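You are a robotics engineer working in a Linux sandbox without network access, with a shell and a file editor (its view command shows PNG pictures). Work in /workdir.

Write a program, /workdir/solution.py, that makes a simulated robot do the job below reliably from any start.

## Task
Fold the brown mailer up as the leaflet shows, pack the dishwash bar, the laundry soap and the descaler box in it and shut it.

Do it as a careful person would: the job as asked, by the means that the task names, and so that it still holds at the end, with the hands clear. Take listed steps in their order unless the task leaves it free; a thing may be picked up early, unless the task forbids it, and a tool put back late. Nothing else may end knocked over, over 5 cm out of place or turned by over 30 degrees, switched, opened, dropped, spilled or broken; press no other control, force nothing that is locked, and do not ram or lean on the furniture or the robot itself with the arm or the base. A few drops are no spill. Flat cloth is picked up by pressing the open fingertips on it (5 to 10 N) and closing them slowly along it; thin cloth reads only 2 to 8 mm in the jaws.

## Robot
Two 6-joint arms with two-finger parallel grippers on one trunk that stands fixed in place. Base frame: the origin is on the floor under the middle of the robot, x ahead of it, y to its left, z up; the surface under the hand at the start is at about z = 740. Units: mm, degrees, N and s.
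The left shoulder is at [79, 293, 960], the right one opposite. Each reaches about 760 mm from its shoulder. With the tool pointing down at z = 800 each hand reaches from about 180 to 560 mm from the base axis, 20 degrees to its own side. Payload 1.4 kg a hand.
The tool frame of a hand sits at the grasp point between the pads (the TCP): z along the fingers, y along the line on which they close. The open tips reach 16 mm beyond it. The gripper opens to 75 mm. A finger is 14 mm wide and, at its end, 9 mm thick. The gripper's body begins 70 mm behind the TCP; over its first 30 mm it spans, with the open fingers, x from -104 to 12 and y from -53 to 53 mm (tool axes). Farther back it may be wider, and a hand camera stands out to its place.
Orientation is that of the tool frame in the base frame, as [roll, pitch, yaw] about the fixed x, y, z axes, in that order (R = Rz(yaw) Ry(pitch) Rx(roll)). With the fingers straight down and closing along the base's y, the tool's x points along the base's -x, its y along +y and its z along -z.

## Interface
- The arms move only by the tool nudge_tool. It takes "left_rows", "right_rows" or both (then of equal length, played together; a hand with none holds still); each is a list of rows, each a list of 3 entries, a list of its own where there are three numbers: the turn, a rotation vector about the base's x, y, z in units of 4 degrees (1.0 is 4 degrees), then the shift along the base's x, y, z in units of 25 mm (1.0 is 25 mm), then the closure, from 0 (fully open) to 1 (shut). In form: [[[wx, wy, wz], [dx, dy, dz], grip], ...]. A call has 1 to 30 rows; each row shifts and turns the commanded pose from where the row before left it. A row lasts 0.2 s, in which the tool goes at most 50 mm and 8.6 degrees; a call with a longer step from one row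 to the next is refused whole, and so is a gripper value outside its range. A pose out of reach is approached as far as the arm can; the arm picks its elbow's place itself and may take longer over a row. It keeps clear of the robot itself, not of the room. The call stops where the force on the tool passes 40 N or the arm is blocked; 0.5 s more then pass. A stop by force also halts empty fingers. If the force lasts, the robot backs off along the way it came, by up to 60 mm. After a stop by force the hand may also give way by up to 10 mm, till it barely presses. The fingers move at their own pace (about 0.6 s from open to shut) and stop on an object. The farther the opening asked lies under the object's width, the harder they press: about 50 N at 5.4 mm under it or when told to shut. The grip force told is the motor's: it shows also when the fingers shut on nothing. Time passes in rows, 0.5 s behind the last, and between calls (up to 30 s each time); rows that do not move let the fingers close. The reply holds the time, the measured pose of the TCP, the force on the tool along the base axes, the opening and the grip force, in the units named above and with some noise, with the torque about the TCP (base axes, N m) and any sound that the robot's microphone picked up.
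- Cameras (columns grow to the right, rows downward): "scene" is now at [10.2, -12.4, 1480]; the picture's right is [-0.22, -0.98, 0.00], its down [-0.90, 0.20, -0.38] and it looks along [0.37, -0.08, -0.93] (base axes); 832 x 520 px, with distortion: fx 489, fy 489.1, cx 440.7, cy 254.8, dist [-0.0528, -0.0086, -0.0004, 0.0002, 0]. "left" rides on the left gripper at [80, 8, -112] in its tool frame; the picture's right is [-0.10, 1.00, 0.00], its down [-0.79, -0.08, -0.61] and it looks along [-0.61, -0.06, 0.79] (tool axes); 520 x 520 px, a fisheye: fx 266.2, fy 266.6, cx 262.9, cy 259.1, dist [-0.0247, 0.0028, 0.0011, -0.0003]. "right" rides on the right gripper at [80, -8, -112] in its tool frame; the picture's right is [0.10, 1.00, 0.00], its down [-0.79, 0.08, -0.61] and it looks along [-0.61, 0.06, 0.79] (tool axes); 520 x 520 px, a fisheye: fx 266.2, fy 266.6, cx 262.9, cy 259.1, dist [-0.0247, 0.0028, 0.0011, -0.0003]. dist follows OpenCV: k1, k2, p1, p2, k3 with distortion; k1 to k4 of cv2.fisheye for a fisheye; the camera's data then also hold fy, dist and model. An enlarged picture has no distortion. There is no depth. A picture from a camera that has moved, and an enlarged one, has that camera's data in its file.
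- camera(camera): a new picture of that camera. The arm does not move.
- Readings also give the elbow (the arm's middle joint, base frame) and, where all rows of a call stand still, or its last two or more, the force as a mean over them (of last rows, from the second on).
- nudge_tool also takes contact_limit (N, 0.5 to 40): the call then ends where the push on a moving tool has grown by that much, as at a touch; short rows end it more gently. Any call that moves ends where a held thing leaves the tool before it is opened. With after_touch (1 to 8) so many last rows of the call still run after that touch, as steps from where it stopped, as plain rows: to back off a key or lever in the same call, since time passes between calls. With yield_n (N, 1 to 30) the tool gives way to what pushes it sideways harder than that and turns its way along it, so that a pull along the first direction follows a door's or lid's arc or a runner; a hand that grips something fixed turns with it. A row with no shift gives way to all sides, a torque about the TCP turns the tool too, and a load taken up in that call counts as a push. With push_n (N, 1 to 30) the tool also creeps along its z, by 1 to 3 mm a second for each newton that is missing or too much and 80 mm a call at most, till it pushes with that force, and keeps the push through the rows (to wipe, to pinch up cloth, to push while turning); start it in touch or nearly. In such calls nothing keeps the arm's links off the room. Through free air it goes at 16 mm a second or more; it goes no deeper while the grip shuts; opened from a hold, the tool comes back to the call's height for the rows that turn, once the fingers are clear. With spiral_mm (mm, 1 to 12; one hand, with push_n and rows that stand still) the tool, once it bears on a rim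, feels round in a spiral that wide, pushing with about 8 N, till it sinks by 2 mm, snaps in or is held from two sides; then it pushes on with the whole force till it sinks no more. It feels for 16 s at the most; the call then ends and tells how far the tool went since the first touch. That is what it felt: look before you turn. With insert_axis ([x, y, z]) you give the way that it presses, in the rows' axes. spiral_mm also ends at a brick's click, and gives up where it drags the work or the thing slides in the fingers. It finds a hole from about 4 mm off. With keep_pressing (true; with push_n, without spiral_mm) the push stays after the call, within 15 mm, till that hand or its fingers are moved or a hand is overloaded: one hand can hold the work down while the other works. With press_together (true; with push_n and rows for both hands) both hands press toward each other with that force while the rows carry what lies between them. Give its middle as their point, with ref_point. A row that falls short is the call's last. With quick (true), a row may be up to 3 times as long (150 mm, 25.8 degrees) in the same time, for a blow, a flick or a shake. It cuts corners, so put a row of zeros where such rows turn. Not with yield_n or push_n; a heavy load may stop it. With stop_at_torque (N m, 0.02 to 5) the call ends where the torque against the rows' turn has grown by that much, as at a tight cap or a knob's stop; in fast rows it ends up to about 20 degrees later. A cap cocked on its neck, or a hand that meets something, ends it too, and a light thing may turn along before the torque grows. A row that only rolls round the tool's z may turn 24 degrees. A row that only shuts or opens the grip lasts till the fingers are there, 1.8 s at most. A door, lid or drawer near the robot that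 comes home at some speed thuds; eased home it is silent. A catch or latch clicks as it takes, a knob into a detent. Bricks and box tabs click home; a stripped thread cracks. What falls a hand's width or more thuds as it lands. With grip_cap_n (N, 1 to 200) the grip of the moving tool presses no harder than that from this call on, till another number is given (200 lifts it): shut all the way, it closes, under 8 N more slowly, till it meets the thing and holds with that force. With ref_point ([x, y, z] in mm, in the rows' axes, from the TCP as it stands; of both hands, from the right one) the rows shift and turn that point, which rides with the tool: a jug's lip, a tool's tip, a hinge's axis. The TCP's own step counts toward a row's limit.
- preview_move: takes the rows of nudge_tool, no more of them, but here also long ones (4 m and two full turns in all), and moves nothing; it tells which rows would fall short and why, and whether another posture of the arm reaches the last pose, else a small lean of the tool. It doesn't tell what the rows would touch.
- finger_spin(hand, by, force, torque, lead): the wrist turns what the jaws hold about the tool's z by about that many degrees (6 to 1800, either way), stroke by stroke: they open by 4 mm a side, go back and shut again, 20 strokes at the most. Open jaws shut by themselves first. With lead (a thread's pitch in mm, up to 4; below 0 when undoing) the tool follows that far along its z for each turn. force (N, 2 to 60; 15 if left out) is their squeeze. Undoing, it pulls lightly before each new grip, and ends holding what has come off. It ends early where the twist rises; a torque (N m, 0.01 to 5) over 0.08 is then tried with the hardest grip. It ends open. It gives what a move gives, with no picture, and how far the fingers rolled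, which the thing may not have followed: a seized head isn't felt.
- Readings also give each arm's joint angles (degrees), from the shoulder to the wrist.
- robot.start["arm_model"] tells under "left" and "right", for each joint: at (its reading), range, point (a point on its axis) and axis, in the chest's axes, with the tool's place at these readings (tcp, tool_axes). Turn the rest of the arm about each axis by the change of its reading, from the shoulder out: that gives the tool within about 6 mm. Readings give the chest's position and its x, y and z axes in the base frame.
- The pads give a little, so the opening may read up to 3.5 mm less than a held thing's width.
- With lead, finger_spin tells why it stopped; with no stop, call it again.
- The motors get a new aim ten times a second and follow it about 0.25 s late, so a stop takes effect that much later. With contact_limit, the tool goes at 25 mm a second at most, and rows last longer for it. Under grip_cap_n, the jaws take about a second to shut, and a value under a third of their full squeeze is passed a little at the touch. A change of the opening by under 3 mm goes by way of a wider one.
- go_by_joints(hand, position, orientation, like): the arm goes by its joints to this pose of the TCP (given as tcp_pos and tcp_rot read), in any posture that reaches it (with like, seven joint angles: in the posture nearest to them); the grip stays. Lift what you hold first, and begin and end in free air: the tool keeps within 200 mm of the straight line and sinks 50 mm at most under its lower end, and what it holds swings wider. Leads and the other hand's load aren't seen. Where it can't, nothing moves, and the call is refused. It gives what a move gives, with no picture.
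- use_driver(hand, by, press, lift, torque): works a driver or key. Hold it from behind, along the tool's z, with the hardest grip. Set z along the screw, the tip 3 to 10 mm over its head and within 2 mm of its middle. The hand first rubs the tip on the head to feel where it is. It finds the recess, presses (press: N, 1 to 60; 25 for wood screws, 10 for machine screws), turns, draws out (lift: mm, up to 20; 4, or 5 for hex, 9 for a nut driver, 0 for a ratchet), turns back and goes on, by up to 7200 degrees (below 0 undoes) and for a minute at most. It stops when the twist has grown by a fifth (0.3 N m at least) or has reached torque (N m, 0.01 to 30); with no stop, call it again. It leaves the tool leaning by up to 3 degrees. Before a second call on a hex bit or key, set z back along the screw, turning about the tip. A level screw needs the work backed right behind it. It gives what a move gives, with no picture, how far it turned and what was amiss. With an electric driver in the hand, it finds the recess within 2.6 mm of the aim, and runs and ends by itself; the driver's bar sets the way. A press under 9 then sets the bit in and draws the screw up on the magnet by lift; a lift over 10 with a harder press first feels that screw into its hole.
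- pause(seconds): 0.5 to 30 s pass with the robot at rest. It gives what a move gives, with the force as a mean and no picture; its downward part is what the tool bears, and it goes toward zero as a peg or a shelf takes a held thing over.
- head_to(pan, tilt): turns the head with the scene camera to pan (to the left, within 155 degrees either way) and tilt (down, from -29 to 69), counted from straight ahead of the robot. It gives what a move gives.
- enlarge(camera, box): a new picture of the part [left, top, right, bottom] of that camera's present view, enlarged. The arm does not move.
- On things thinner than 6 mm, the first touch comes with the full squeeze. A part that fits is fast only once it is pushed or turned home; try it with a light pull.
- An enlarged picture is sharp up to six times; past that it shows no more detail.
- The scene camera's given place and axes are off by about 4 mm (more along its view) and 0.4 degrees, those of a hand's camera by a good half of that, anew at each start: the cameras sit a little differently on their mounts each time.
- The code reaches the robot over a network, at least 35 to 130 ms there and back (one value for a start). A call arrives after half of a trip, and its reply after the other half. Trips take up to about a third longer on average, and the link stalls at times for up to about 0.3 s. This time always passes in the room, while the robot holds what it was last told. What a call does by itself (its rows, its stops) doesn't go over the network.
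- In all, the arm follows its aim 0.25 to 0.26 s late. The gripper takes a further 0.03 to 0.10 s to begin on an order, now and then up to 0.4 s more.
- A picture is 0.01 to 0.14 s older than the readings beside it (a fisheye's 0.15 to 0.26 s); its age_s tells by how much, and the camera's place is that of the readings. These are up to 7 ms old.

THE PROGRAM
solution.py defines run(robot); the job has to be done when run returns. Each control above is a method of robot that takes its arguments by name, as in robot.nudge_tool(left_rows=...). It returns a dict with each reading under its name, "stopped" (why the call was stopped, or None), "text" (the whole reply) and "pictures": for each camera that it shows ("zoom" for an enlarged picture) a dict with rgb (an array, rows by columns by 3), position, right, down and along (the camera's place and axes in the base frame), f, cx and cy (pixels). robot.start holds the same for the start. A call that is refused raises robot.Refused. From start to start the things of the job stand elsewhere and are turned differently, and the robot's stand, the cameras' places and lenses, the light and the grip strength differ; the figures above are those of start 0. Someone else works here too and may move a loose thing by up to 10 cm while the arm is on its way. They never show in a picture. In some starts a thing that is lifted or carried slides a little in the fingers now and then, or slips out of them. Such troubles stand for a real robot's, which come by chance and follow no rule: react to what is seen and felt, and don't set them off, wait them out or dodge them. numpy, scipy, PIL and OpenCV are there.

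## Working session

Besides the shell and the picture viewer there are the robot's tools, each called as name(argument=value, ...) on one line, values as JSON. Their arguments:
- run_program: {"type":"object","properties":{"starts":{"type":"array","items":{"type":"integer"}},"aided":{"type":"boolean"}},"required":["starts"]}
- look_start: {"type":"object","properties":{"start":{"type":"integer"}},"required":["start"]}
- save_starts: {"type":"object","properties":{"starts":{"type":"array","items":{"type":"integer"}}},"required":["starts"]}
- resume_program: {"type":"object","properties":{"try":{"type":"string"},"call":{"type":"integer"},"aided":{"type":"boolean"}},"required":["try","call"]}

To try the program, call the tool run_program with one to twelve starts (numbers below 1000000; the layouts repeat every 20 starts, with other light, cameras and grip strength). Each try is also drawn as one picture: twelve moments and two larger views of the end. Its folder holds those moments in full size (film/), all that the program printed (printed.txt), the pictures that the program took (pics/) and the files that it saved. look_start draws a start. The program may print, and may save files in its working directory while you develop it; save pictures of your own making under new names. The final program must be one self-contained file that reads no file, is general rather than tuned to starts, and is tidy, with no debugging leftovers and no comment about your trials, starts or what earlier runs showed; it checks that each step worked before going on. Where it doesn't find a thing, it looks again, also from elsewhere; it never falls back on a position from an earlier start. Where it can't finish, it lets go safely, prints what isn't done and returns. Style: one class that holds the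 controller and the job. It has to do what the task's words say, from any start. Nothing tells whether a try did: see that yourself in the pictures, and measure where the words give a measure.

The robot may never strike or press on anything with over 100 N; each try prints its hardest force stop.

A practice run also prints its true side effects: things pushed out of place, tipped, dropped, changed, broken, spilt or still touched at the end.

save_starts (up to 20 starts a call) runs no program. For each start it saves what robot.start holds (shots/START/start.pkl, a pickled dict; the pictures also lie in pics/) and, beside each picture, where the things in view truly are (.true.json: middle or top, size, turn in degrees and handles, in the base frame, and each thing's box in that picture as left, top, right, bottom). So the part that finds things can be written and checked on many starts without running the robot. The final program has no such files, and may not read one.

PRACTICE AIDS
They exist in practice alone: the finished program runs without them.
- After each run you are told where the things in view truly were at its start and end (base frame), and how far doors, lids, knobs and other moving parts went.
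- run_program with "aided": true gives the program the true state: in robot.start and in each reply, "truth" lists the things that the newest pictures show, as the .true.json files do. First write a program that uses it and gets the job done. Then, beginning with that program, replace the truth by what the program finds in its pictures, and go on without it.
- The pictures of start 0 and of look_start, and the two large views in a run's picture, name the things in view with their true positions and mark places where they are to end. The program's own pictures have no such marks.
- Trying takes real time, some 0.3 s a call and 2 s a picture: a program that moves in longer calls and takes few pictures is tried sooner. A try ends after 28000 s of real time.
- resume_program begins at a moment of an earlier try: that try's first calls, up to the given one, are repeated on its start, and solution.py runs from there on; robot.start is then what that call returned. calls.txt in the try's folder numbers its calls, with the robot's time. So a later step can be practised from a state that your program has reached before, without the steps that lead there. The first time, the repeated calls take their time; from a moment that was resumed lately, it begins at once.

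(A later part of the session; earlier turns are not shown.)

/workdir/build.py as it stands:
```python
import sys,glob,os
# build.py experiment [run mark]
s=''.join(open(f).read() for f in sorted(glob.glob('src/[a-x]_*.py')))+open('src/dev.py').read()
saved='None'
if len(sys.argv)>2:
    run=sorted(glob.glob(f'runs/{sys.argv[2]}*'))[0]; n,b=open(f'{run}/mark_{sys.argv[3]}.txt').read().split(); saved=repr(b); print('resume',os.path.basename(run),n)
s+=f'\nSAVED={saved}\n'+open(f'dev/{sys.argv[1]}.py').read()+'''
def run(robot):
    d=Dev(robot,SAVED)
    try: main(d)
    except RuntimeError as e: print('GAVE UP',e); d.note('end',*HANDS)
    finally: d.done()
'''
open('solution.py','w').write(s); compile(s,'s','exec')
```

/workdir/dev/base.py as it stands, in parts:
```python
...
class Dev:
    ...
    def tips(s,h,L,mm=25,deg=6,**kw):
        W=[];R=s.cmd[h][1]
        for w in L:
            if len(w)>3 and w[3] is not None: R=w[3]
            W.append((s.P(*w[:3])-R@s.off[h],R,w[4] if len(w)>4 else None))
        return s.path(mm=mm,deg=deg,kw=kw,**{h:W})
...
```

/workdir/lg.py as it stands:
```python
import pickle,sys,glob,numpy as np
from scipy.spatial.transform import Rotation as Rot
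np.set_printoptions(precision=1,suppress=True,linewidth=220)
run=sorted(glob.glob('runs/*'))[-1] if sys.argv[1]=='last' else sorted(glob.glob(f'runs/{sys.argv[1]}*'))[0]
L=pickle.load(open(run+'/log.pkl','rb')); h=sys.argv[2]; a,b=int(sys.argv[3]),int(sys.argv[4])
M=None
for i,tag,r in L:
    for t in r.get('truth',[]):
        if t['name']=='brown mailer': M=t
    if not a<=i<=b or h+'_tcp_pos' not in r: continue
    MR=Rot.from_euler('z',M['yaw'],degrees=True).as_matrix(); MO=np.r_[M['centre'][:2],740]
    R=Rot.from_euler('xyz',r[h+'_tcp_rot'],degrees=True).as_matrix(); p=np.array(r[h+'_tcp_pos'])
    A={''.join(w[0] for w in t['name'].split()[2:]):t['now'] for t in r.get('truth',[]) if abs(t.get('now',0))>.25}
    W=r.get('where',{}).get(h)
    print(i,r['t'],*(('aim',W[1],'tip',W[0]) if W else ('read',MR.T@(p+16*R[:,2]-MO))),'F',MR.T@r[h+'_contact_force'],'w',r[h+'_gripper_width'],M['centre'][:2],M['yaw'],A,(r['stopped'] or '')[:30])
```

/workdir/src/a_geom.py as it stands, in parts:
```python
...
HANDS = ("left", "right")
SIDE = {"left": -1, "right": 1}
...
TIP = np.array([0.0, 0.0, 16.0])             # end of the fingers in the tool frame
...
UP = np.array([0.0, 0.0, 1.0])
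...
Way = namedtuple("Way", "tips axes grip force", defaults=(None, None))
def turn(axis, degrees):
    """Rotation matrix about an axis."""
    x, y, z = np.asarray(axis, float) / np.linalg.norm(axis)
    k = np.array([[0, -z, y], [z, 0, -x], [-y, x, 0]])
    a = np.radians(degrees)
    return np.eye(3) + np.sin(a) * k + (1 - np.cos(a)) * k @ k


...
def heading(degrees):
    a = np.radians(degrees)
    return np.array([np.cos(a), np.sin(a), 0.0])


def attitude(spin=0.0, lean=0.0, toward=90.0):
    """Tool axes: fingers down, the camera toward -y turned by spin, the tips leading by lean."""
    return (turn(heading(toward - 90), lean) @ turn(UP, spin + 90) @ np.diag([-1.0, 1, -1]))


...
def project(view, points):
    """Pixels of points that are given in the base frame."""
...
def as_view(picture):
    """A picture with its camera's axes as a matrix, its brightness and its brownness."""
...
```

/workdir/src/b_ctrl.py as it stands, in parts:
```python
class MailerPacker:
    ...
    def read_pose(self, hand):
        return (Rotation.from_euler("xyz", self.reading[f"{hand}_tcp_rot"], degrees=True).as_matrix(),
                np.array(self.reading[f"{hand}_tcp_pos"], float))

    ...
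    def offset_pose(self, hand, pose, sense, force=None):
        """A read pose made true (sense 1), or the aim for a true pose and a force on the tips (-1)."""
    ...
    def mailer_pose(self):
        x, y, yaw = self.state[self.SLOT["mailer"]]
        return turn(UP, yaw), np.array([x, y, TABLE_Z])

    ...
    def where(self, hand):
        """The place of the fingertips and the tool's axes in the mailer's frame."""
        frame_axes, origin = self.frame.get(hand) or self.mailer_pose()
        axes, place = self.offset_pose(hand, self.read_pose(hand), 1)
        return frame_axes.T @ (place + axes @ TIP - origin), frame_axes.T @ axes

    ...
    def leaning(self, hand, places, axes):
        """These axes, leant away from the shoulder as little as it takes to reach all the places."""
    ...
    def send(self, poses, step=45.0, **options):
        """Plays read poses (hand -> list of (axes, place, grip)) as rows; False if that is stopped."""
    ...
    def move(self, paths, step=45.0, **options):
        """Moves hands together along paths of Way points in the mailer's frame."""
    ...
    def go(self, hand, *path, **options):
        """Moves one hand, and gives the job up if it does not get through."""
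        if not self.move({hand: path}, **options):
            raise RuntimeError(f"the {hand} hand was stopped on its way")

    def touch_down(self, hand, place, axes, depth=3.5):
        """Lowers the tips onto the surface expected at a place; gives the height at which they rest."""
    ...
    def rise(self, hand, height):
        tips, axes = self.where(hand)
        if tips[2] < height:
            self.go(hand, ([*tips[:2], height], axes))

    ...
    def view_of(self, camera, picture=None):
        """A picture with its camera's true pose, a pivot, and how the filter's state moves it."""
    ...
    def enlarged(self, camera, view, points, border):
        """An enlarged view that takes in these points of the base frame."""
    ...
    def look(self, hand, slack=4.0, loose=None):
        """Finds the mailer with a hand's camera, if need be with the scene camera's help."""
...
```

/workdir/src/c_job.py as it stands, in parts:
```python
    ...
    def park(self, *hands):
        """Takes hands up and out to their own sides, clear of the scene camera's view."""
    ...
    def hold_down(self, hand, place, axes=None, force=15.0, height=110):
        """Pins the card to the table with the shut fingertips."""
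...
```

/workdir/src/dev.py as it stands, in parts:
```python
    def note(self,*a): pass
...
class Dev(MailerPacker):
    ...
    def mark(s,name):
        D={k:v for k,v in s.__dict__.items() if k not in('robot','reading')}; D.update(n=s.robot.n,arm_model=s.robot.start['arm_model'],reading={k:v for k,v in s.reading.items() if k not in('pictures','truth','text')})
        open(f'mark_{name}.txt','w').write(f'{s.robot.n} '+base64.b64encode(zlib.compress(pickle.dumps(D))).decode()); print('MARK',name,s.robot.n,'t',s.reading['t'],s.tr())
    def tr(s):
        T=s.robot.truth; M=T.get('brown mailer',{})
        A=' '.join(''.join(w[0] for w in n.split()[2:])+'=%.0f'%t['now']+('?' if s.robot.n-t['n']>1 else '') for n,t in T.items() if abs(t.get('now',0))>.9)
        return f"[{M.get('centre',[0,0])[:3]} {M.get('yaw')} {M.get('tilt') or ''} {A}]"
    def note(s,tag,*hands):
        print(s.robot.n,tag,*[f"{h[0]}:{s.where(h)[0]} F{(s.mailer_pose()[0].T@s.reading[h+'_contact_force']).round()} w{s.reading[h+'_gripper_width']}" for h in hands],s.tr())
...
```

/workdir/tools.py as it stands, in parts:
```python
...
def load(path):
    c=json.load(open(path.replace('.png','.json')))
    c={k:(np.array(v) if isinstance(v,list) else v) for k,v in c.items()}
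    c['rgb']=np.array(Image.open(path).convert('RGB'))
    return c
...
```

View /workdir/tmp/a.png

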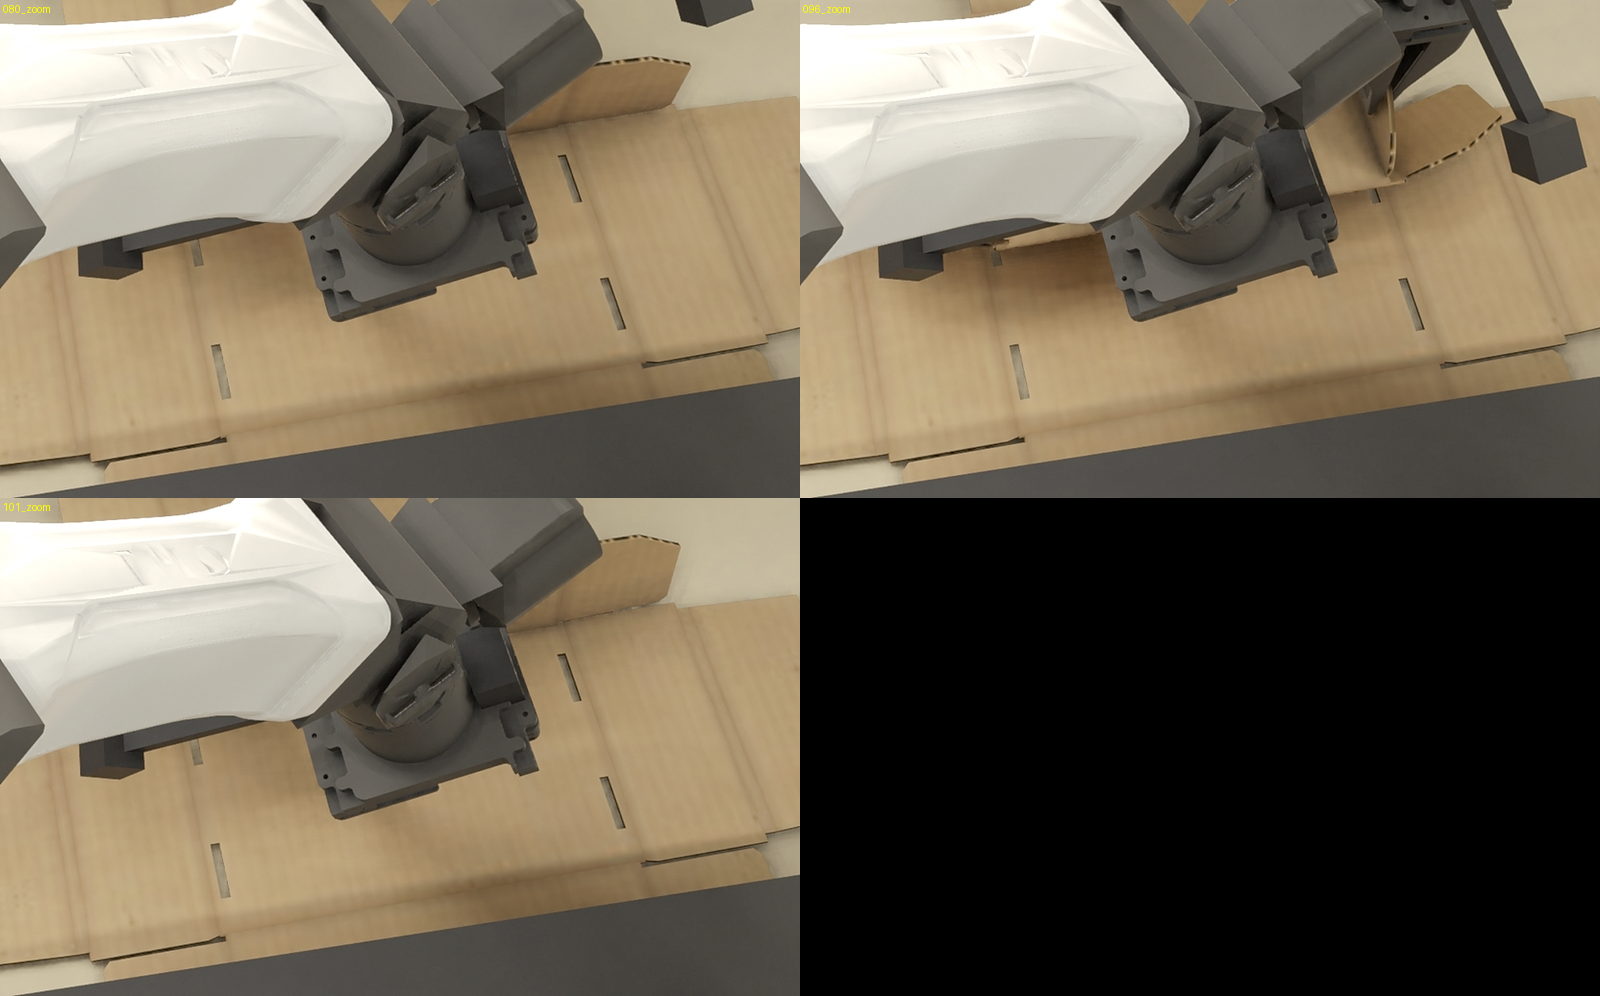

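```bash
cd /workdir && cat > dev/x6.py <<'E'
def main(d):
    d.hold_down("left", (-60, 165))
    h='right'; R=attitude()
    def P(a,side,r=38):
        c,s=heading(a)[:2]
        return (np.array([97+r*c+side*6*s,205,3+r*s-side*1*c]),R,1.)
    def rest(tag):
        a=d.a('right lid wing'); d.rise(h,75); d.robot.pause(seconds=1); print(tag,a,'->',d.a('right lid wing'),d.tr())
    def back(end):
        d.go(h,((60,205,75),R,1.),((60,205,45),R),*[P(a,-1) for a in range(90,end-1,-10)],step=15); rest('back')
    def fwd(end):
        a0=d.a('right lid wing')
        d.go(h,((165,205,75),R,1.),((165,205,20),R),*[P(a,1) for a in range(int(a0),end+1,5)],step=15); rest('fwd')
    back(50); back(20); back(0); fwd(110); fwd(170); back(0)
E
python3 build.py x6 020 wing
```

```text
resume 020_start14 50
```

resume_program(try="020_start14", call=50, aided=true)

```text
start 14: the program ran to its end; ended at 121 s after 23 calls; force stops 0; side effects: parcel lid is still touched; picture: runs/023_start14/film.png
truly, at the start (base frame, mm): brown mailer middle [324.0, -141.0, 741.0], turned -85.0 degrees; dishwash bar middle [511.0, 231.0, 752.0], turned 101.0 degrees; brown mailer inside top [328.0, -141.0, 743.0], turned -85.0 degrees; laundry soap middle [428.0, 210.0, 752.0], turned 104.0 degrees; descaler box middle [346.0, 190.0, 752.0], turned 107.0 degrees; brown mailer left outer wall middle [312.0, -2.0, 741.0], turned to 0.0 degrees (shut 90.0, open 0.0); brown mailer back wall middle [422.0, -132.0, 741.0], turned to -0.0 degrees (shut 90.0, open 0.0); brown mailer front wall middle [227.0, -150.0, 741.0], turned to 0.0 degrees (shut 90.0, open 0.0); brown mailer left wall top middle [309.0, 33.0, 741.0], turned to 0.0 degrees (shut 90.0, open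 0.0); brown mailer left back ear middle [409.0, 2.0, 741.0], turned to 0.0 degrees (shut 90.0, open 0.0); brown mailer left front ear middle [216.0, -15.0, 741.0], turned to -0.0 degrees (shut 90.0, open 0.0); bath cleaner card middle [246.0, 574.0, 778.0], turned -90.0 degrees; shelf divider middle [310.0, 397.0, 775.0], turned 0.0 degrees; brown mailer left inner wall middle [306.0, 67.0, 741.0], turned to 0.0 degrees (shut 90.0, open 0.0); shelf divider middle [360.0, 397.0, 775.0], turned 0.0 degrees; brown mailer right outer wall middle [336.0, -280.0, 741.0], turned to 0.0 degrees (shut 90.0, open 0.0)
truly, at the end (base frame, mm): brown mailer middle [273.0, -178.0, 742.0], turned -88.0 degrees; dishwash bar middle [511.0, 231.0, 752.0], turned 101.0 degrees; brown mailer inside top [277.0, -178.0, 743.0], turned -88.0 degrees; laundry soap middle [428.0, 210.0, 752.0], turned 104.0 degrees; descaler box middle [346.0, 190.0, 752.0], turned 107.0 degrees; brown mailer left lid wing middle [464.0, -50.0, 742.0], turned to 0.2 degrees (shut 90.0, open 0.0); brown mailer right lid wing middle [474.0, -286.0, 756.0], turned to 36.9 degrees (shut 90.0, open 0.0); brown mailer lid middle [468.0, -170.0, 741.0], turned to 0.0 degrees (shut 90.0, open 0.0); brown mailer back wall middle [371.0, -174.0, 741.0], turned to -0.0 degrees (shut 90.0, open 0.0); brown mailer left back ear middle [364.0, -40.0, 742.0], turned to 0.1 degrees (shut 90.0, open 0.0); brown mailer right back ear middle [376.0, -309.0, 742.0], turned to 0.1 degrees (shut 90.0, open 0.0); brown mailer tuck flap middle [560.0, -166.0, 742.0], turned to 0.1 degrees (shut 90.0, open 0.0); brown mailer left outer wall middle [268.0, -38.0, 741.0], turned to 0.0 degrees (shut 90.0, open 0.0); brown mailer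 left wall top middle [266.0, -4.0, 742.0], turned to -0.0 degrees (shut 90.0, open 0.0); brown mailer left inner wall middle [265.0, 31.0, 742.0], turned to -0.0 degrees (shut 90.0, open 0.0); brown mailer right outer wall middle [279.0, -318.0, 742.0], turned to -0.0 degrees (shut 90.0, open 0.0)
truly, parts that move: brown mailer left outer wall turns from 90 (shut) to 0 (open) degrees: 0 at the start, 0 to 0 on the way, 0 at the end; brown mailer back wall turns from 90 (shut) to 0 (open) degrees: -0 at the start, -0 to -0 on the way, -0 at the end; brown mailer front wall turns from 90 (shut) to 0 (open) degrees: 0 at the start, 0 to 0 on the way, 0 at the end; brown mailer left wall top turns from 90 (shut) to 0 (open) degrees: 0 at the start, 0 to 0 on the way, -0 at the end; brown mailer left back ear turns from 90 (shut) to 0 (open) degrees: 0 at the start, 0 to 0.1 on the way, 0.1 at the end; brown mailer left front ear turns from 90 (shut) to 0 (open) degrees: -0 at the start, -0 to -0 on the way, 0 at the end; brown mailer left inner wall turns from 90 (shut) to 0 (open) degrees: 0 at the start, 0 to 0 on the way, -0 at the end; brown mailer right outer wall turns from 90 (shut) to 0 (open) degrees: 0 at the start, 0 to 0 on the way, -0 at the end
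  touch left [-60. 165.   3.] 1.4 lean 20
back 53.1 -> 68.4 [[273.0, -178.0, 742.0] -88.0  rlw=68]
back 23.5 -> 55.6 [[273.0, -178.0, 742.0] -88.0  rlw=56]
back 4.4 -> 36.3 [[273.0, -178.0, 742.0] -88.0  rlw=36]
fwd 102.1 -> 56.1 [[273.0, -178.0, 742.0] -88.0  rlw=56]
fwd 162.2 -> 78.0 [[273.0, -178.0, 742.0] -88.0  rlw=78]
back 4.7 -> 36.9 [[273.0, -178.0, 742.0] -88.0  rlw=37]
```

```bash
cd /workdir && python3 - <<'E'
import json,glob
for s in range(20):
    T={}
    for f in glob.glob(f'shots/{s}/pics/*.true.json'):
        for t in json.load(open(f))['things']: T[t['name']]=t
    out=[]
    for n,t in T.items():
        if n.startswith('brown mailer ') or n in('dishwash bar','laundry soap','descaler box','shelf divider'): continue
        c=t.get('centre') or t.get('top'); out.append(f"{n[:14]}:{[int(v) for v in c]},{t.get('yaw'):.0f}"+(str([int(v) for v in t['size']]) if s<2 else ''))
    print(s,' '.join(out)[:330])
E
```

```text
0 brown mailer:[272, -117, 741],-77[216, 133, 3] picking tray:[446, 189, 745],98[130, 270, 10]
1 brown mailer:[221, -178, 741],-94[216, 133, 3] picking tray:[317, 180, 745],-91[130, 270, 10]
2 brown mailer:[325, -84, 741],-100 picking tray:[486, 230, 745],94
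3 brown mailer:[286, -107, 741],-83 picking tray:[373, 280, 745],89
4 brown mailer:[285, -275, 741],-74 bath cleaner c:[196, 524, 778],-90 divider holder:[360, 347, 750],-90
5 brown mailer:[302, -256, 741],-55 bath cleaner c:[196, 524, 778],-90 divider holder:[360, 347, 750],-90 floor wash car:[196, 636, 778],-90
6 brown mailer:[282, -136, 741],-116 picking tray:[352, 254, 745],-105
7 brown mailer:[284, -142, 741],-83 picking tray:[346, 203, 745],-100
8 brown mailer:[235, -159, 741],-92 picking tray:[345, 267, 745],74
9 brown mailer:[383, -268, 741],-71 bath cleaner c:[296, 524, 778],-90 floor wash car:[296, 636, 778],-90 divider holder:[460, 347, 750],-90
10 brown mailer:[306, -153, 741],-72 picking tray:[520, 291, 745],87
11 brown mailer:[285, -186, 741],-88 bath cleaner c:[246, 574, 778],-90
12 brown mailer:[376, -54, 741],-97 bath cleaner c:[296, 624, 778],-90 floor wash car:[296, 736, 778],-90 card holder:[295, 792, 750],-90 divider holder:[460, 447, 750],-90
13 brown mailer:[332, -106, 741],-83 picking tray:[431, 230, 745],75 divider holder:[410, 397, 750],-90
14 brown mailer:[324, -141, 741],-85 bath cleaner c:[246, 574, 778],-90
15 brown mailer:[320, -86, 741],-61 picking tray:[357, 256, 745],-102
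16 brown mailer:[271, -28, 741],-122
17 brown mailer:[333, -169, 741],-89
18 brown mailer:[266, -117, 741],-72 picking tray:[426, 241, 745],79
19 brown mailer:[432, -200, 741],-97 bath cleaner c:[346, 474, 778],-90 floor wash car:[346, 586, 778],-90
```

```bash
cd /workdir && cat > tmp/top.py <<'E'
import sys,pickle,glob,json
exec(open('src/a_geom.py').read())
from PIL import Image
def load(f):
    J=json.load(open(f[:-4]+'.json')); J=J.get('camera',J) if 'position' not in J else J
    J['rgb']=np.array(Image.open(f).convert('RGB')); return as_view(J)
def top(v,z=740,x0=100,x1=800,y0=-560,y1=460,k=.6):
    X,Y=np.meshgrid(np.arange(x1,x0,-1/k),np.arange(y1,y0,-1/k),indexing='ij')
    u=project(v,np.stack([X,Y,X*0+z],-1)).astype(np.float32)
    im=cv2.remap(v['rgb'],u[...,0],u[...,1],cv2.INTER_LINEAR)
    for x in range(200,x1,100): cv2.line(im,(0,int((x1-x)*k)),(im.shape[1],int((x1-x)*k)),(0,255,255),1) if x in(600,) else cv2.line(im,(0,int((x1-x)*k)),(15,int((x1-x)*k)),(0,255,255),1)
    return im
if __name__=='__main__':
    ims=[top(load(f)) for f in sys.argv[1:]]
    while len(ims)%3: ims.append(ims[0]*0)
    Image.fromarray(np.vstack([np.hstack(ims[i:i+3]) for i in range(0,len(ims),3)])).save('tmp/a.png')
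E
ls runs/017_start1/pics | head -12; python3 tmp/top.py $(ls runs/017_start1/pics/*scene.png | sed -n 2p) $(ls runs/017_start12/pics/*scene.png | sed -n 2p) $(ls runs/017_start14/pics/*scene.png | sed -n 2p) shots/{8,0,18,16,6,4}/pics/000_scene.png
```

```text
000_left.json
000_left.png
000_right.json
000_right.png
000_scene.json
000_scene.png
004_scene.json
004_scene.png
007_right.json
007_right.png
008_zoom.json
008_zoom.png
```

View /workdir/tmp/a.png

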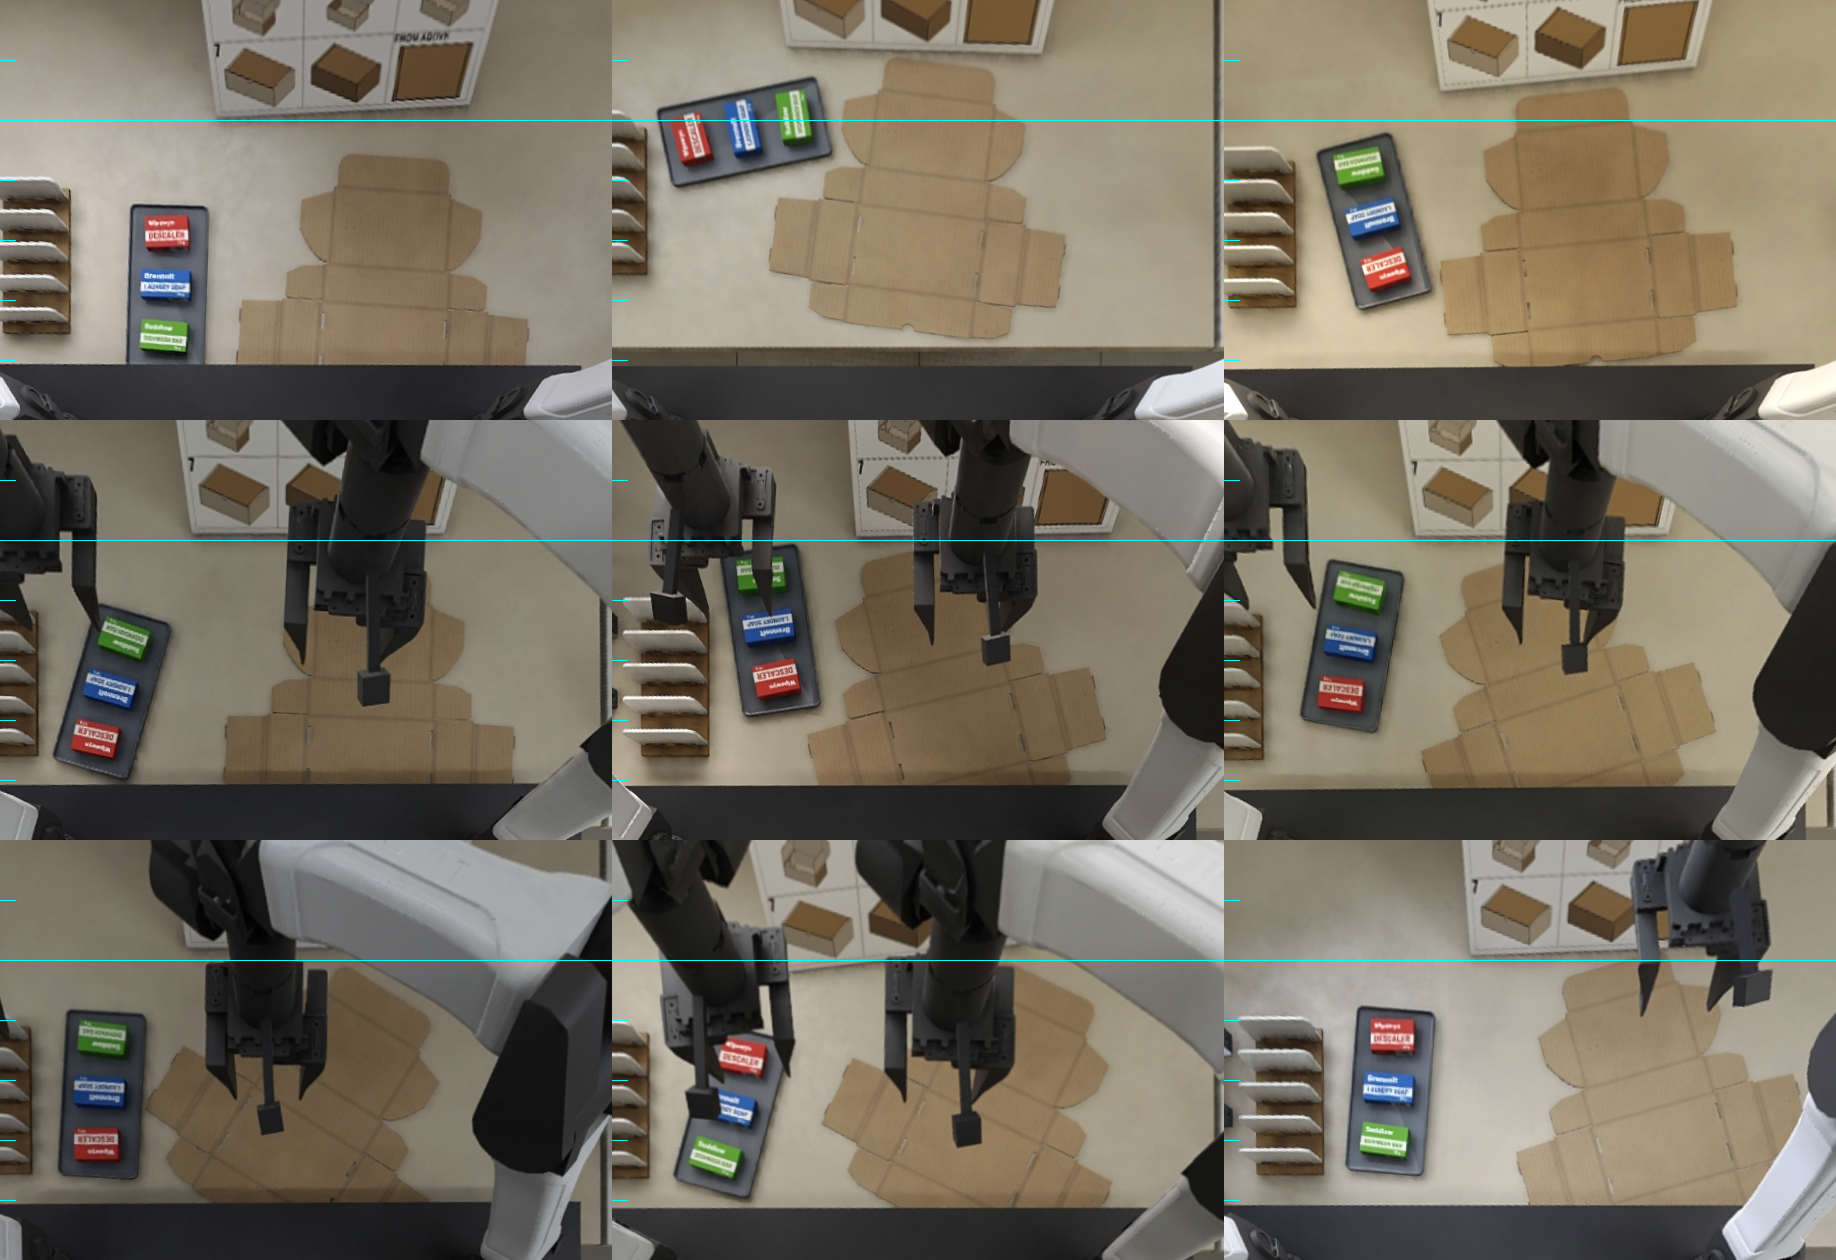

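```bash
cd /workdir && cat > dev/lib2.py <<'E'
def slide(d,target,spots):
    x,y,yaw=np.array(target)-d.state[18:]
    d.frame={}
    shift=d.mailer_pose()[0].T@[x,y,0]; square=turn(UP,-90-d.state[20])
    ways={h:[turn(UP,yaw*f)@spots[h]+shift*f for f in np.linspace(0,1,5)] for h in HANDS}
    axes={h:d.leaning(h,ways[h]+[spots[h]+70*UP],square@attitude()) for h in HANDS}
    for h in HANDS: d.rise(h,100)
    d.move({h:[(spots[h]+100*UP,axes[h],1.),(spots[h]+12*UP,axes[h])] for h in HANDS})
    d.move({h:[(spots[h]-4*UP,axes[h])] for h in HANDS},step=12)
    off={h:d.where(h)[0]-spots[h] for h in HANDS}
    lag={h:np.zeros(3) for h in HANDS}
    d.move({h:[(p+off[h],axes[h],None,-7*UP) for p in ways[h]] for h in HANDS},step=12); d.note('slide',*HANDS)
    for k in range(3):
        miss={h:(ways[h][-1]+off[h]-d.where(h)[0])*[1,1,0] for h in HANDS}
        if max(np.linalg.norm(m) for m in miss.values())<3: break
        lag={h:lag[h]+miss[h] for h in HANDS}
        d.move({h:[(ways[h][-1]+off[h]+lag[h],axes[h],None,-7*UP)] for h in HANDS},step=12); d.note('slide',*HANDS)
    d.move({h:[(ways[h][-1]+off[h],axes[h],None,-7*UP),(ways[h][-1]+8*UP,axes[h]),(ways[h][-1]+100*UP,axes[h])] for h in HANDS})
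    d.state[18:]=target
    d.look('right',slack=10)
def pad(point,axes,toward,width,force=None):
    """way that puts the tip of the pad that faces `toward` at point"""
    y=axes[:,1]*np.sign(axes[:,1]@toward)
    return Way(point+y*width/2,axes,1-width/75,force)
def scoop(d,hand,root,out,length,axes,lift,upto=12):
    axes=turn(np.cross(UP,out),4)@axes
    edge=root+out*length
    d.rise(hand,90)
    d.go(hand,pad(edge+5*out+90*UP,axes,-out,75),pad(edge+5*out+50*UP,axes,-out,75)); d.look(hand)
    w=pad(edge+5*out,axes,-out,75)
    d.go(hand,(w.tips+10*UP,axes)); table=d.touch_down(hand,w.tips,axes)-w.tips[2]
    N=3+lift
    d.go(hand,pad(edge+table*UP,axes,-out,75,-N*out-3*UP),pad(edge+table*UP,axes,-out,75,-N*out),step=8); d.note('pre',hand)
    for a in (3,6,12):
        c,s=heading(a)[:2]
        d.go(hand,pad(root+length*(c*out+s*UP)+table*UP,axes,-out,75,-N*out+lift*min(1,a/12)*UP),step=8); d.note('lift%d'%a,hand)
    return axes,table
E
cat dev/lib2.py > dev/x7.py; cat >> dev/x7.py <<'E'
def main(d):
    d.angles={'right wing':88,'back':74,'lid':-93}
    slide(d,(335,-170,-90),{h:np.array([SIDE[h]*140,-10,3.]) for h in HANDS}); d.mark('out')
    d.hold_down('left',(-50,12),attitude(-90,20,0),force=22)
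    h='right'; root=np.array([85,-66.5,0]); out=np.array([0,-1.,0]); L=62.3
    axes,table=scoop(d,h,root,out,L,attitude(-90),4.4)
    for A in ((20,30,40),(50,60,70),(80,90,100),(110,120,130),(140,150,160),(170,178)):
        path=[]
        for a in A:
            c,s=heading(a)[:2]; r=L-np.interp(a,[30,90],[0,13]); t=-s*out+c*UP; e=c*out+s*UP
            path.append(pad(root+r*e-t*np.interp(a,[30,90],[0,2])+(table+np.interp(a,[90,178],[0,3]))*UP,axes,-out,np.interp(a,[40,100],[75,30]),5*t-np.interp(a,[12,70],[7,0])*e))
        d.go(h,*path,step=20); d.note('a%d'%a,h)
    d.rise(h,100); d.angles['front']=88; d.look(h); d.note('done',*HANDS); d.mark('front')
E
python3 build.py x7 022 z
```

```text
resume 022_start14 83
```

resume_program(try="022_start14", call=83, aided=true)

```text
start 14: the program ran to its end; ended at 132 s after 12 calls; force stops 11, the hardest at 66 N; side effects: parcel is still touched; picture: runs/024_start14/film.png
truly, at the start (base frame, mm): brown mailer middle [324.0, -141.0, 741.0], turned -85.0 degrees; dishwash bar middle [511.0, 231.0, 752.0], turned 101.0 degrees; brown mailer inside top [328.0, -141.0, 743.0], turned -85.0 degrees; laundry soap middle [428.0, 210.0, 752.0], turned 104.0 degrees; descaler box middle [346.0, 190.0, 752.0], turned 107.0 degrees; brown mailer left outer wall middle [312.0, -2.0, 741.0], turned to 0.0 degrees (shut 90.0, open 0.0); brown mailer back wall middle [422.0, -132.0, 741.0], turned to -0.0 degrees (shut 90.0, open 0.0); brown mailer front wall middle [227.0, -150.0, 741.0], turned to 0.0 degrees (shut 90.0, open 0.0); brown mailer left wall top middle [309.0, 33.0, 741.0], turned to 0.0 degrees (shut 90.0, open 0.0); brown mailer left back ear middle [409.0, 2.0, 741.0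], turned to 0.0 degrees (shut 90.0, open 0.0); brown mailer left front ear middle [216.0, -15.0, 741.0], turned to -0.0 degrees (shut 90.0, open 0.0); bath cleaner card middle [246.0, 574.0, 778.0], turned -90.0 degrees; shelf divider middle [310.0, 397.0, 775.0], turned 0.0 degrees; brown mailer left inner wall middle [306.0, 67.0, 741.0], turned to 0.0 degrees (shut 90.0, open 0.0); shelf divider middle [360.0, 397.0, 775.0], turned 0.0 degrees; brown mailer right outer wall middle [336.0, -280.0, 741.0], turned to 0.0 degrees (shut 90.0, open 0.0)
truly, at the end (base frame, mm): brown mailer middle [306.0, -161.0, 741.0], turned -87.0 degrees; dishwash bar middle [511.0, 231.0, 752.0], turned 101.0 degrees; brown mailer inside top [310.0, -161.0, 743.0], turned -87.0 degrees; laundry soap middle [428.0, 210.0, 752.0], turned 104.0 degrees; descaler box middle [346.0, 190.0, 752.0], turned 107.0 degrees; brown mailer left outer wall middle [299.0, -22.0, 741.0], turned to 0.0 degrees (shut 90.0, open 0.0); brown mailer back wall middle [390.0, -157.0, 768.0], turned to 57.4 degrees (shut 90.0, open 0.0); brown mailer left back ear middle [383.0, -23.0, 767.0], turned to -1.4 degrees (shut 90.0, open 0.0); brown mailer right front ear middle [216.0, -301.0, 742.0], turned to 0.6 degrees (shut 90.0, open 0.0); brown mailer left wall top middle [298.0, 13.0, 742.0], turned to 0.4 degrees (shut 90.0, open 0.0); brown mailer front wall middle [208.0, -166.0, 742.0], turned to 0.8 degrees (shut 90.0, open 0.0); brown mailer left front ear middle [203.0, -31.0, 742.0], turned to 0.4 degrees (shut 90.0, open 0.0); brown mailer right outer wall middle [313.0, -301.0, 741.0], turned to 0.0 degrees (shut 90.0, open 0.0); brown mailer left inner wall middle [296.0, 47.0, 742.0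], turned to 0.3 degrees (shut 90.0, open 0.0); brown mailer lid middle [469.0, -154.0, 776.0], turned to -74.0 degrees (shut 90.0, open 0.0); brown mailer right wall top middle [315.0, -336.0, 742.0], turned to 0.7 degrees (shut 90.0, open 0.0)
truly, parts that move: brown mailer left outer wall turns from 90 (shut) to 0 (open) degrees: 0 at the start, 0 to 0.6 on the way, 0 at the end; brown mailer back wall turns from 90 (shut) to 0 (open) degrees: -0 at the start, -0 to 141.3 on the way, 57.4 at the end; brown mailer front wall turns from 90 (shut) to 0 (open) degrees: 0 at the start, 0 to 1 on the way, 0.8 at the end; brown mailer left wall top turns from 90 (shut) to 0 (open) degrees: 0 at the start, 0 to 0.4 on the way, 0.4 at the end; brown mailer left back ear turns from 90 (shut) to 0 (open) degrees: 0 at the start, -13.9 to 0.5 on the way, -1.4 at the end; brown mailer left front ear turns from 90 (shut) to 0 (open) degrees: -0 at the start, -0 to 0.4 on the way, 0.4 at the end; brown mailer left inner wall turns from 90 (shut) to 0 (open) degrees: 0 at the start, 0 to 0.3 on the way, 0.3 at the end; brown mailer right outer wall turns from 90 (shut) to 0 (open) degrees: 0 at the start, -0.1 to 0.4 on the way, 0 at the end
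87 slide l:[-148.5   61.9    2.9] F[2. 0. 4.] w0.0 r:[132.9  13.9   2.8] F[ 1. -6. 11.] w0.0 [[287.0, -161.0, 741.0] -93.0  bw=65 fw=1? rlw=88? lbe=-1 rbe=-5 l=-92? rwt=1]
88 slide l:[-150.6   67.     2.3] F[-2. -2.  5.] w0.0 r:[130.6  50.2   2.6] F[ 2. -7. 11.] w0.0 [[306.0, -162.0, 742.0] -87.0  bw=65? fw=1? rlw=88? lbe=-1 rbe=-4 l=-92?]
  look 90 right 153 0.68 chg [-29.9   4.7   1.6   0.1   0.1   3.2] M [ 298.8 -164.3  -87. ] rw=88 b=75 l=-91
MARK out 90 t 121.3 [[306.0, -161.0, 741.0] -87.0  bw=57 fw=1? rlw=88? lbe=-1 rbe=-2 l=-92?]
  touch left [-50.  12.   3.] 3.1 lean 20
   SHORT 95 right hand out of reach, approached as far as the arm can: row 11 (row 11: the arm would meet the robot's body; short by 13.0 mm and 8.0 degrees)
GAVE UP the right hand was stopped on its way
95 end l:[-53.6  10.7   4.1] F[ 1.  0. 19.] w0.0 r:[ 89.7 -90.5  89.3] F[-0. -1.  1.] w75.1 [[306.0, -161.0, 741.0] -87.0  bw=57 rlw=88? lbe=-1 rbe=-2 l=-74]
```

```bash
cd /workdir && for h in left right; do python3 lg.py 017_start14 $h 20 30 | cut -c1-150; done; for h in left right; do python3 lg.py 024 $h 84 90 | cut -c1-190; done
```

```text
21 34.7 read [-132.3   97.8   20.3] F [0.8 0.7 0.1] w 0.0 [324.0, -141.0] -85.0 {} 
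22 35.8 read [-133.    97.4    5.7] F [2.2 2.6 4.3] w 0.0 [324.0, -141.0] -85.0 {} 
23 38.2 read [-120.    85.5    6.4] F [-3.9 -1.7  5.4] w 0.0 [286.0, -169.0] -87.0 {} 
24 39.5 read [-118.3   81.4   95. ] F [-3.5 -3.1 -0.3] w 0.0 [285.0, -169.0] -88.0 {} 
26 41.0 read [-135.3   94.    19.5] F [-2.9 -2.6  1.2] w 0.0 [285.0, -169.0] -88.0 {} 
27 42.1 read [-135.3   93.8    6.6] F [-0.5  0.1  5.1] w 0.0 [285.0, -169.0] -88.0 {} 
28 43.8 read [-127.9   90.5    6.9] F [-2.9 -1.7  3.5] w 0.0 [278.0, -176.0] -88.0 {} 
29 45.0 read [-128.9   85.3   96.3] F [-0.5 -0.3 -0.9] w 0.0 [277.0, -176.0] -89.0 {} 
21 34.7 read [136.6 101.4  16.9] F [ 0.4 -0.6  0.7] w 0.0 [324.0, -141.0] -85.0 {} 
22 35.8 read [136.3 100.5   2. ] F [-0.4 -0.7  4.1] w 0.0 [324.0, -141.0] -85.0 {} 
23 38.2 read [146.1  89.8   2.2] F [-2.   5.2 12.9] w 0.0 [286.0, -169.0] -87.0 {} 
24 39.5 read [151.   74.8  90.3] F [ 0.6 -0.9 -0.7] w 0.0 [285.0, -169.0] -88.0 {} 
26 41.0 read [133.5  99.3  16.3] F [-0.1  0.   1.6] w 0.0 [285.0, -169.0] -88.0 {} 
27 42.1 read [133.6  98.7   1.7] F [ 0.1 -0.1  6.6] w 0.0 [285.0, -169.0] -88.0 {} 
28 43.8 read [137.7  94.9   2.2] F [-2.9  4.4 11.2] w 0.0 [278.0, -176.0] -88.0 {} 
29 45.0 read [144.5  82.   92. ] F [-0.  -0.3 -1. ] w 0.0 [277.0, -176.0] -89.0 {} 
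84 111.0 aim [-22.6 -11.1 100. ] tip [-20.7 -12.   99. ] F [-1.1 -0.6 -0.8] w 0.0 [264.0, -170.0] -89.0 {'bw': 73.5, 'rlw': 88.3, 'rbe': 0.3, 'fw': 1.0, 'lbe': 0.5, 'l': -92.4, 'lfe': 0.4} 
85 114.4 aim [-140.  -10.   15.] tip [-136.9   -8.4   15.2] F [-0.8 -0.2  0.1] w 0.0 [264.0, -170.0] -89.0 {'rbe': 0.3, 'lbe': 0.5, 'lfe': 0.4, 'bw': 73.5} 
86 115.5 aim [-140.  -10.   -1.] tip [-137.3   -9.     3.1] F [-2.3 -0.7  6.4] w 0.0 [265.0, -169.0] -90.0 {'rwt': 0.8, 'lwt': 0.4, 'rbe': -4.0, 'lbe': 0.5, 'liw': 0.3, 'lfe': 0.4, 'rfe': 0.
87 118.1 aim [-148.9   68.9   -1.3] tip [-148.5   61.9    2.9] F [2.2 0.7 4.4] w 0.0 [287.0, -161.0] -93.0 {'rwt': 1.0, 'lbe': -1.4, 'lwt': 0.4, 'rbe': -5.1, 'liw': 0.3, 'rfe': 0.6, 'lfe': 0
88 119.6 aim [-148.2   72.9   -1.4] tip [-150.6   67.     2.3] F [-1.6 -1.8  5.1] w 0.0 [306.0, -162.0] -87.0 {'rwt': 0.7, 'lbe': -1.4, 'lwt': 0.4, 'rbe': -4.4, 'liw': 0.3, 'rfe': 0.6, 'lfe'
89 121.3 aim [-150.5   64.9  103. ] tip [-149.8   64.9  102.3] F [ 0.2  0.5 -2.2] w 0.0 [306.0, -161.0] -87.0 {'lbe': -1.4, 'rbe': -1.5, 'rwt': 0.7, 'lwt': 0.4, 'liw': 0.3, 'rfe': 0.6, 'bw':
84 111.0 aim [ 96.7 100.7 159.9] tip [ 96.1  97.2 152.6] F [-0.1  0.3 -0.9] w 29.9 [264.0, -170.0] -89.0 {'bw': 73.5, 'rlw': 88.3, 'rbe': 0.3, 'fw': 1.0, 'lbe': 0.5, 'l': -92.4, 'lfe': 0.4} 
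85 114.4 aim [140. -10.  15.] tip [140.  -12.5  10.7] F [ 0.1 -0.1  0.9] w 0.0 [264.0, -170.0] -89.0 {'rbe': 0.3, 'lbe': 0.5, 'lfe': 0.4, 'bw': 73.5} 
86 115.5 aim [140. -10.  -1.] tip [140.3  -9.2  -0.9] F [ 0.1  3.4 28.8] w 0.0 [265.0, -169.0] -90.0 {'rwt': 0.8, 'lwt': 0.4, 'rbe': -4.0, 'lbe': 0.5, 'liw': 0.3, 'lfe': 0.4, 'rfe': 0.7, 'bw
87 118.1 aim [129.7  55.8  -3.1] tip [132.9  13.9   2.8] F [ 1.7 -6.2 11. ] w 0.0 [287.0, -161.0] -93.0 {'rwt': 1.0, 'lbe': -1.4, 'lwt': 0.4, 'rbe': -5.1, 'liw': 0.3, 'rfe': 0.6, 'lfe': 0.4}
88 119.6 aim [126.3  93.7  -3.5] tip [130.6  50.2   2.6] F [ 1.8 -6.8 10.8] w 0.0 [306.0, -162.0] -87.0 {'rwt': 0.7, 'lbe': -1.4, 'lwt': 0.4, 'rbe': -4.4, 'liw': 0.3, 'rfe': 0.6, 'lfe': 0.4}
89 121.3 aim [129.2  51.2 103. ] tip [130.5  44.8  96.6] F [ 0.2  0.2 -0.9] w 0.0 [306.0, -161.0] -87.0 {'lbe': -1.4, 'rbe': -1.5, 'rwt': 0.7, 'lwt': 0.4, 'liw': 0.3, 'rfe': 0.6, 'bw': 57.3}
```

View /workdir/runs/024_start14/f090.jpg

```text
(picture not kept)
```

```bash
cd /workdir && cat > dev/x8.py <<'E'
def main(d):
    d.park('left')
    v=d.view_of('scene'); P=np.array([400,-150,950.]); ray=(P-v['position']); ray/=np.linalg.norm(ray)
    out=[]
    z=np.cross(ray,[1,0,0]); z/=np.linalg.norm(z); z*=np.sign(z[1])
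    for tag,R in (('side',np.c_[np.cross(ray,z),ray,z]),('side2',np.c_[np.cross(-ray,z),-ray,z]),('front',np.c_[-ray,np.cross(z,-ray),z])):
        try:
            d.reading=d.robot.go_by_joints(hand='right',position=P.tolist(),orientation=Rotation.from_matrix(R).as_euler('xyz',degrees=True).tolist())
        except Exception as e: print(tag,e); continue
        d.aim['right']=d.read_pose('right'); d.send({'right':[(*d.aim['right'],1.)]*4})
        v=d.view_of('scene'); T=d.offset_pose('right',d.read_pose('right'),1)
        c=T[1]-T[0][:,2]*70
        z_=d.view_of('scene',d.enlarged('scene',v,[c+[0,170,0],c-[0,170,0]],0))
        out.append((tag,{k:x for k,x in z_.items() if k not in('light','brown','red')},T))
    pickle.dump(out,open('prof.pkl','wb'))
E
python3 build.py x8 017_start14 cal
```

```text
resume 017_start14 20
```

resume_program(try="017_start14", call=20, aided=true)

```text
start 14: the program ran to its end; ended at 42 s after 11 calls; force stops 0; side effects: none; picture: runs/025_start14/film.png
truly, at the start (base frame, mm): brown mailer middle [324.0, -141.0, 741.0], turned -85.0 degrees; dishwash bar middle [511.0, 231.0, 752.0], turned 101.0 degrees; brown mailer inside top [328.0, -141.0, 743.0], turned -85.0 degrees; laundry soap middle [428.0, 210.0, 752.0], turned 104.0 degrees; descaler box middle [346.0, 190.0, 752.0], turned 107.0 degrees; brown mailer left outer wall middle [312.0, -2.0, 741.0], turned to 0.0 degrees (shut 90.0, open 0.0); brown mailer back wall middle [422.0, -132.0, 741.0], turned to -0.0 degrees (shut 90.0, open 0.0); brown mailer front wall middle [227.0, -150.0, 741.0], turned to 0.0 degrees (shut 90.0, open 0.0); brown mailer left wall top middle [309.0, 33.0, 741.0], turned to 0.0 degrees (shut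 90.0, open 0.0); brown mailer left back ear middle [409.0, 2.0, 741.0], turned to 0.0 degrees (shut 90.0, open 0.0); brown mailer left front ear middle [216.0, -15.0, 741.0], turned to -0.0 degrees (shut 90.0, open 0.0); bath cleaner card middle [246.0, 574.0, 778.0], turned -90.0 degrees; shelf divider middle [310.0, 397.0, 775.0], turned 0.0 degrees; brown mailer left inner wall middle [306.0, 67.0, 741.0], turned to 0.0 degrees (shut 90.0, open 0.0); shelf divider middle [360.0, 397.0, 775.0], turned 0.0 degrees; brown mailer right outer wall middle [336.0, -280.0, 741.0], turned to 0.0 degrees (shut 90.0, open 0.0)
truly, at the end (base frame, mm): brown mailer middle [324.0, -141.0, 741.0], turned -85.0 degrees; dishwash bar middle [511.0, 231.0, 752.0], turned 101.0 degrees; brown mailer inside top [328.0, -141.0, 743.0], turned -85.0 degrees; laundry soap middle [428.0, 210.0, 752.0], turned 104.0 degrees; descaler box middle [346.0, 190.0, 752.0], turned 107.0 degrees; brown mailer left back ear middle [409.0, 2.0, 741.0], turned to 0.0 degrees (shut 90.0, open 0.0); brown mailer back wall middle [422.0, -132.0, 741.0], turned to -0.0 degrees (shut 90.0, open 0.0); brown mailer left lid wing middle [509.0, -4.0, 741.0], turned to 0.0 degrees (shut 90.0, open 0.0); brown mailer left outer wall middle [312.0, -2.0, 741.0], turned to 0.0 degrees (shut 90.0, open 0.0); brown mailer lid middle [518.0, -124.0, 741.0], turned to 0.0 degrees (shut 90.0, open 0.0); brown mailer left wall top middle [309.0, 33.0, 741.0], turned to 0.0 degrees (shut 90.0, open 0.0); brown mailer left inner wall middle [306.0, 67.0, 741.0], turned to 0.0 degrees (shut 90.0, open 0.0); brown mailer right back ear middle [432.0, -267.0, 741.0], turned to 0.0 degrees (shut 90.0, open 0.0); brown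 mailer left front ear middle [216.0, -15.0, 741.0], turned to -0.0 degrees (shut 90.0, open 0.0); brown mailer tuck flap middle [610.0, -116.0, 741.0], turned to -0.0 degrees (shut 90.0, open 0.0); brown mailer front wall middle [227.0, -150.0, 741.0], turned to 0.0 degrees (shut 90.0, open 0.0)
truly, parts that move: brown mailer left outer wall turns from 90 (shut) to 0 (open) degrees: 0 at the start, 0 to 0 on the way, 0 at the end; brown mailer back wall turns from 90 (shut) to 0 (open) degrees: -0 at the start, -0 to -0 on the way, -0 at the end; brown mailer front wall turns from 90 (shut) to 0 (open) degrees: 0 at the start, 0 to 0 on the way, 0 at the end; brown mailer left wall top turns from 90 (shut) to 0 (open) degrees: 0 at the start, 0 to 0 on the way, 0 at the end; brown mailer left back ear turns from 90 (shut) to 0 (open) degrees: 0 at the start, 0 to 0 on the way, 0 at the end; brown mailer left front ear turns from 90 (shut) to 0 (open) degrees: -0 at the start, -0 to -0 on the way, -0 at the end; brown mailer left inner wall turns from 90 (shut) to 0 (open) degrees: 0 at the start, 0 to 0 on the way, 0 at the end; brown mailer right outer wall turns from 90 (shut) to 0 (open) degrees: 0 at the start, 0 to 0 on the way, 0 at the end
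   SHORT 21 left hand out of reach, approached as far as the arm can: row 1 (row 1: joint 4 at its end (1 is at the shoulder); short by 8.0 mm and 0.0 degrees)
side it found no way there; nothing moved
```

```bash
cd /workdir && cat > tmp/prof.py <<'E'
import pickle
exec(open('src/a_geom.py').read())
from PIL import Image
ims=[]
for tag,v,(R,p) in pickle.load(open('runs/025_start14/prof.pkl','rb')):
    k=3.5; A,H=np.meshgrid(np.arange(-125,125,1/k),np.arange(230,-15,-1/k))
    e=R[:,0] if tag!='front' else R[:,1]
    P=p+R@TIP+A[...,None]*e-H[...,None]*R[:,2]
    u=project(v,P).astype(np.float32); im=cv2.remap(v['rgb'],u[...,0],u[...,1],cv2.INTER_CUBIC)
    im=(255*(im/255)**.6).astype(np.uint8)
    for a in range(-120,121,20): cv2.line(im,(int((a+125)*k),0),(int((a+125)*k),2000),(0,255,255) if a else (255,0,0),1); cv2.putText(im,str(a),(int((a+125)*k)+2,12),0,.4,(255,255,0))
    for h in range(0,231,20): cv2.line(im,(0,int((230-h)*k)),(2000,int((230-h)*k)),(0,255,255) if h else (255,0,0),1); cv2.putText(im,str(h),(2,int((230-h)*k)-2),0,.4,(255,255,0))
    ims.append(im)
Image.fromarray(np.hstack(ims)).save('tmp/a.png')
E
python3 tmp/prof.py
```

```text
(no output)
```

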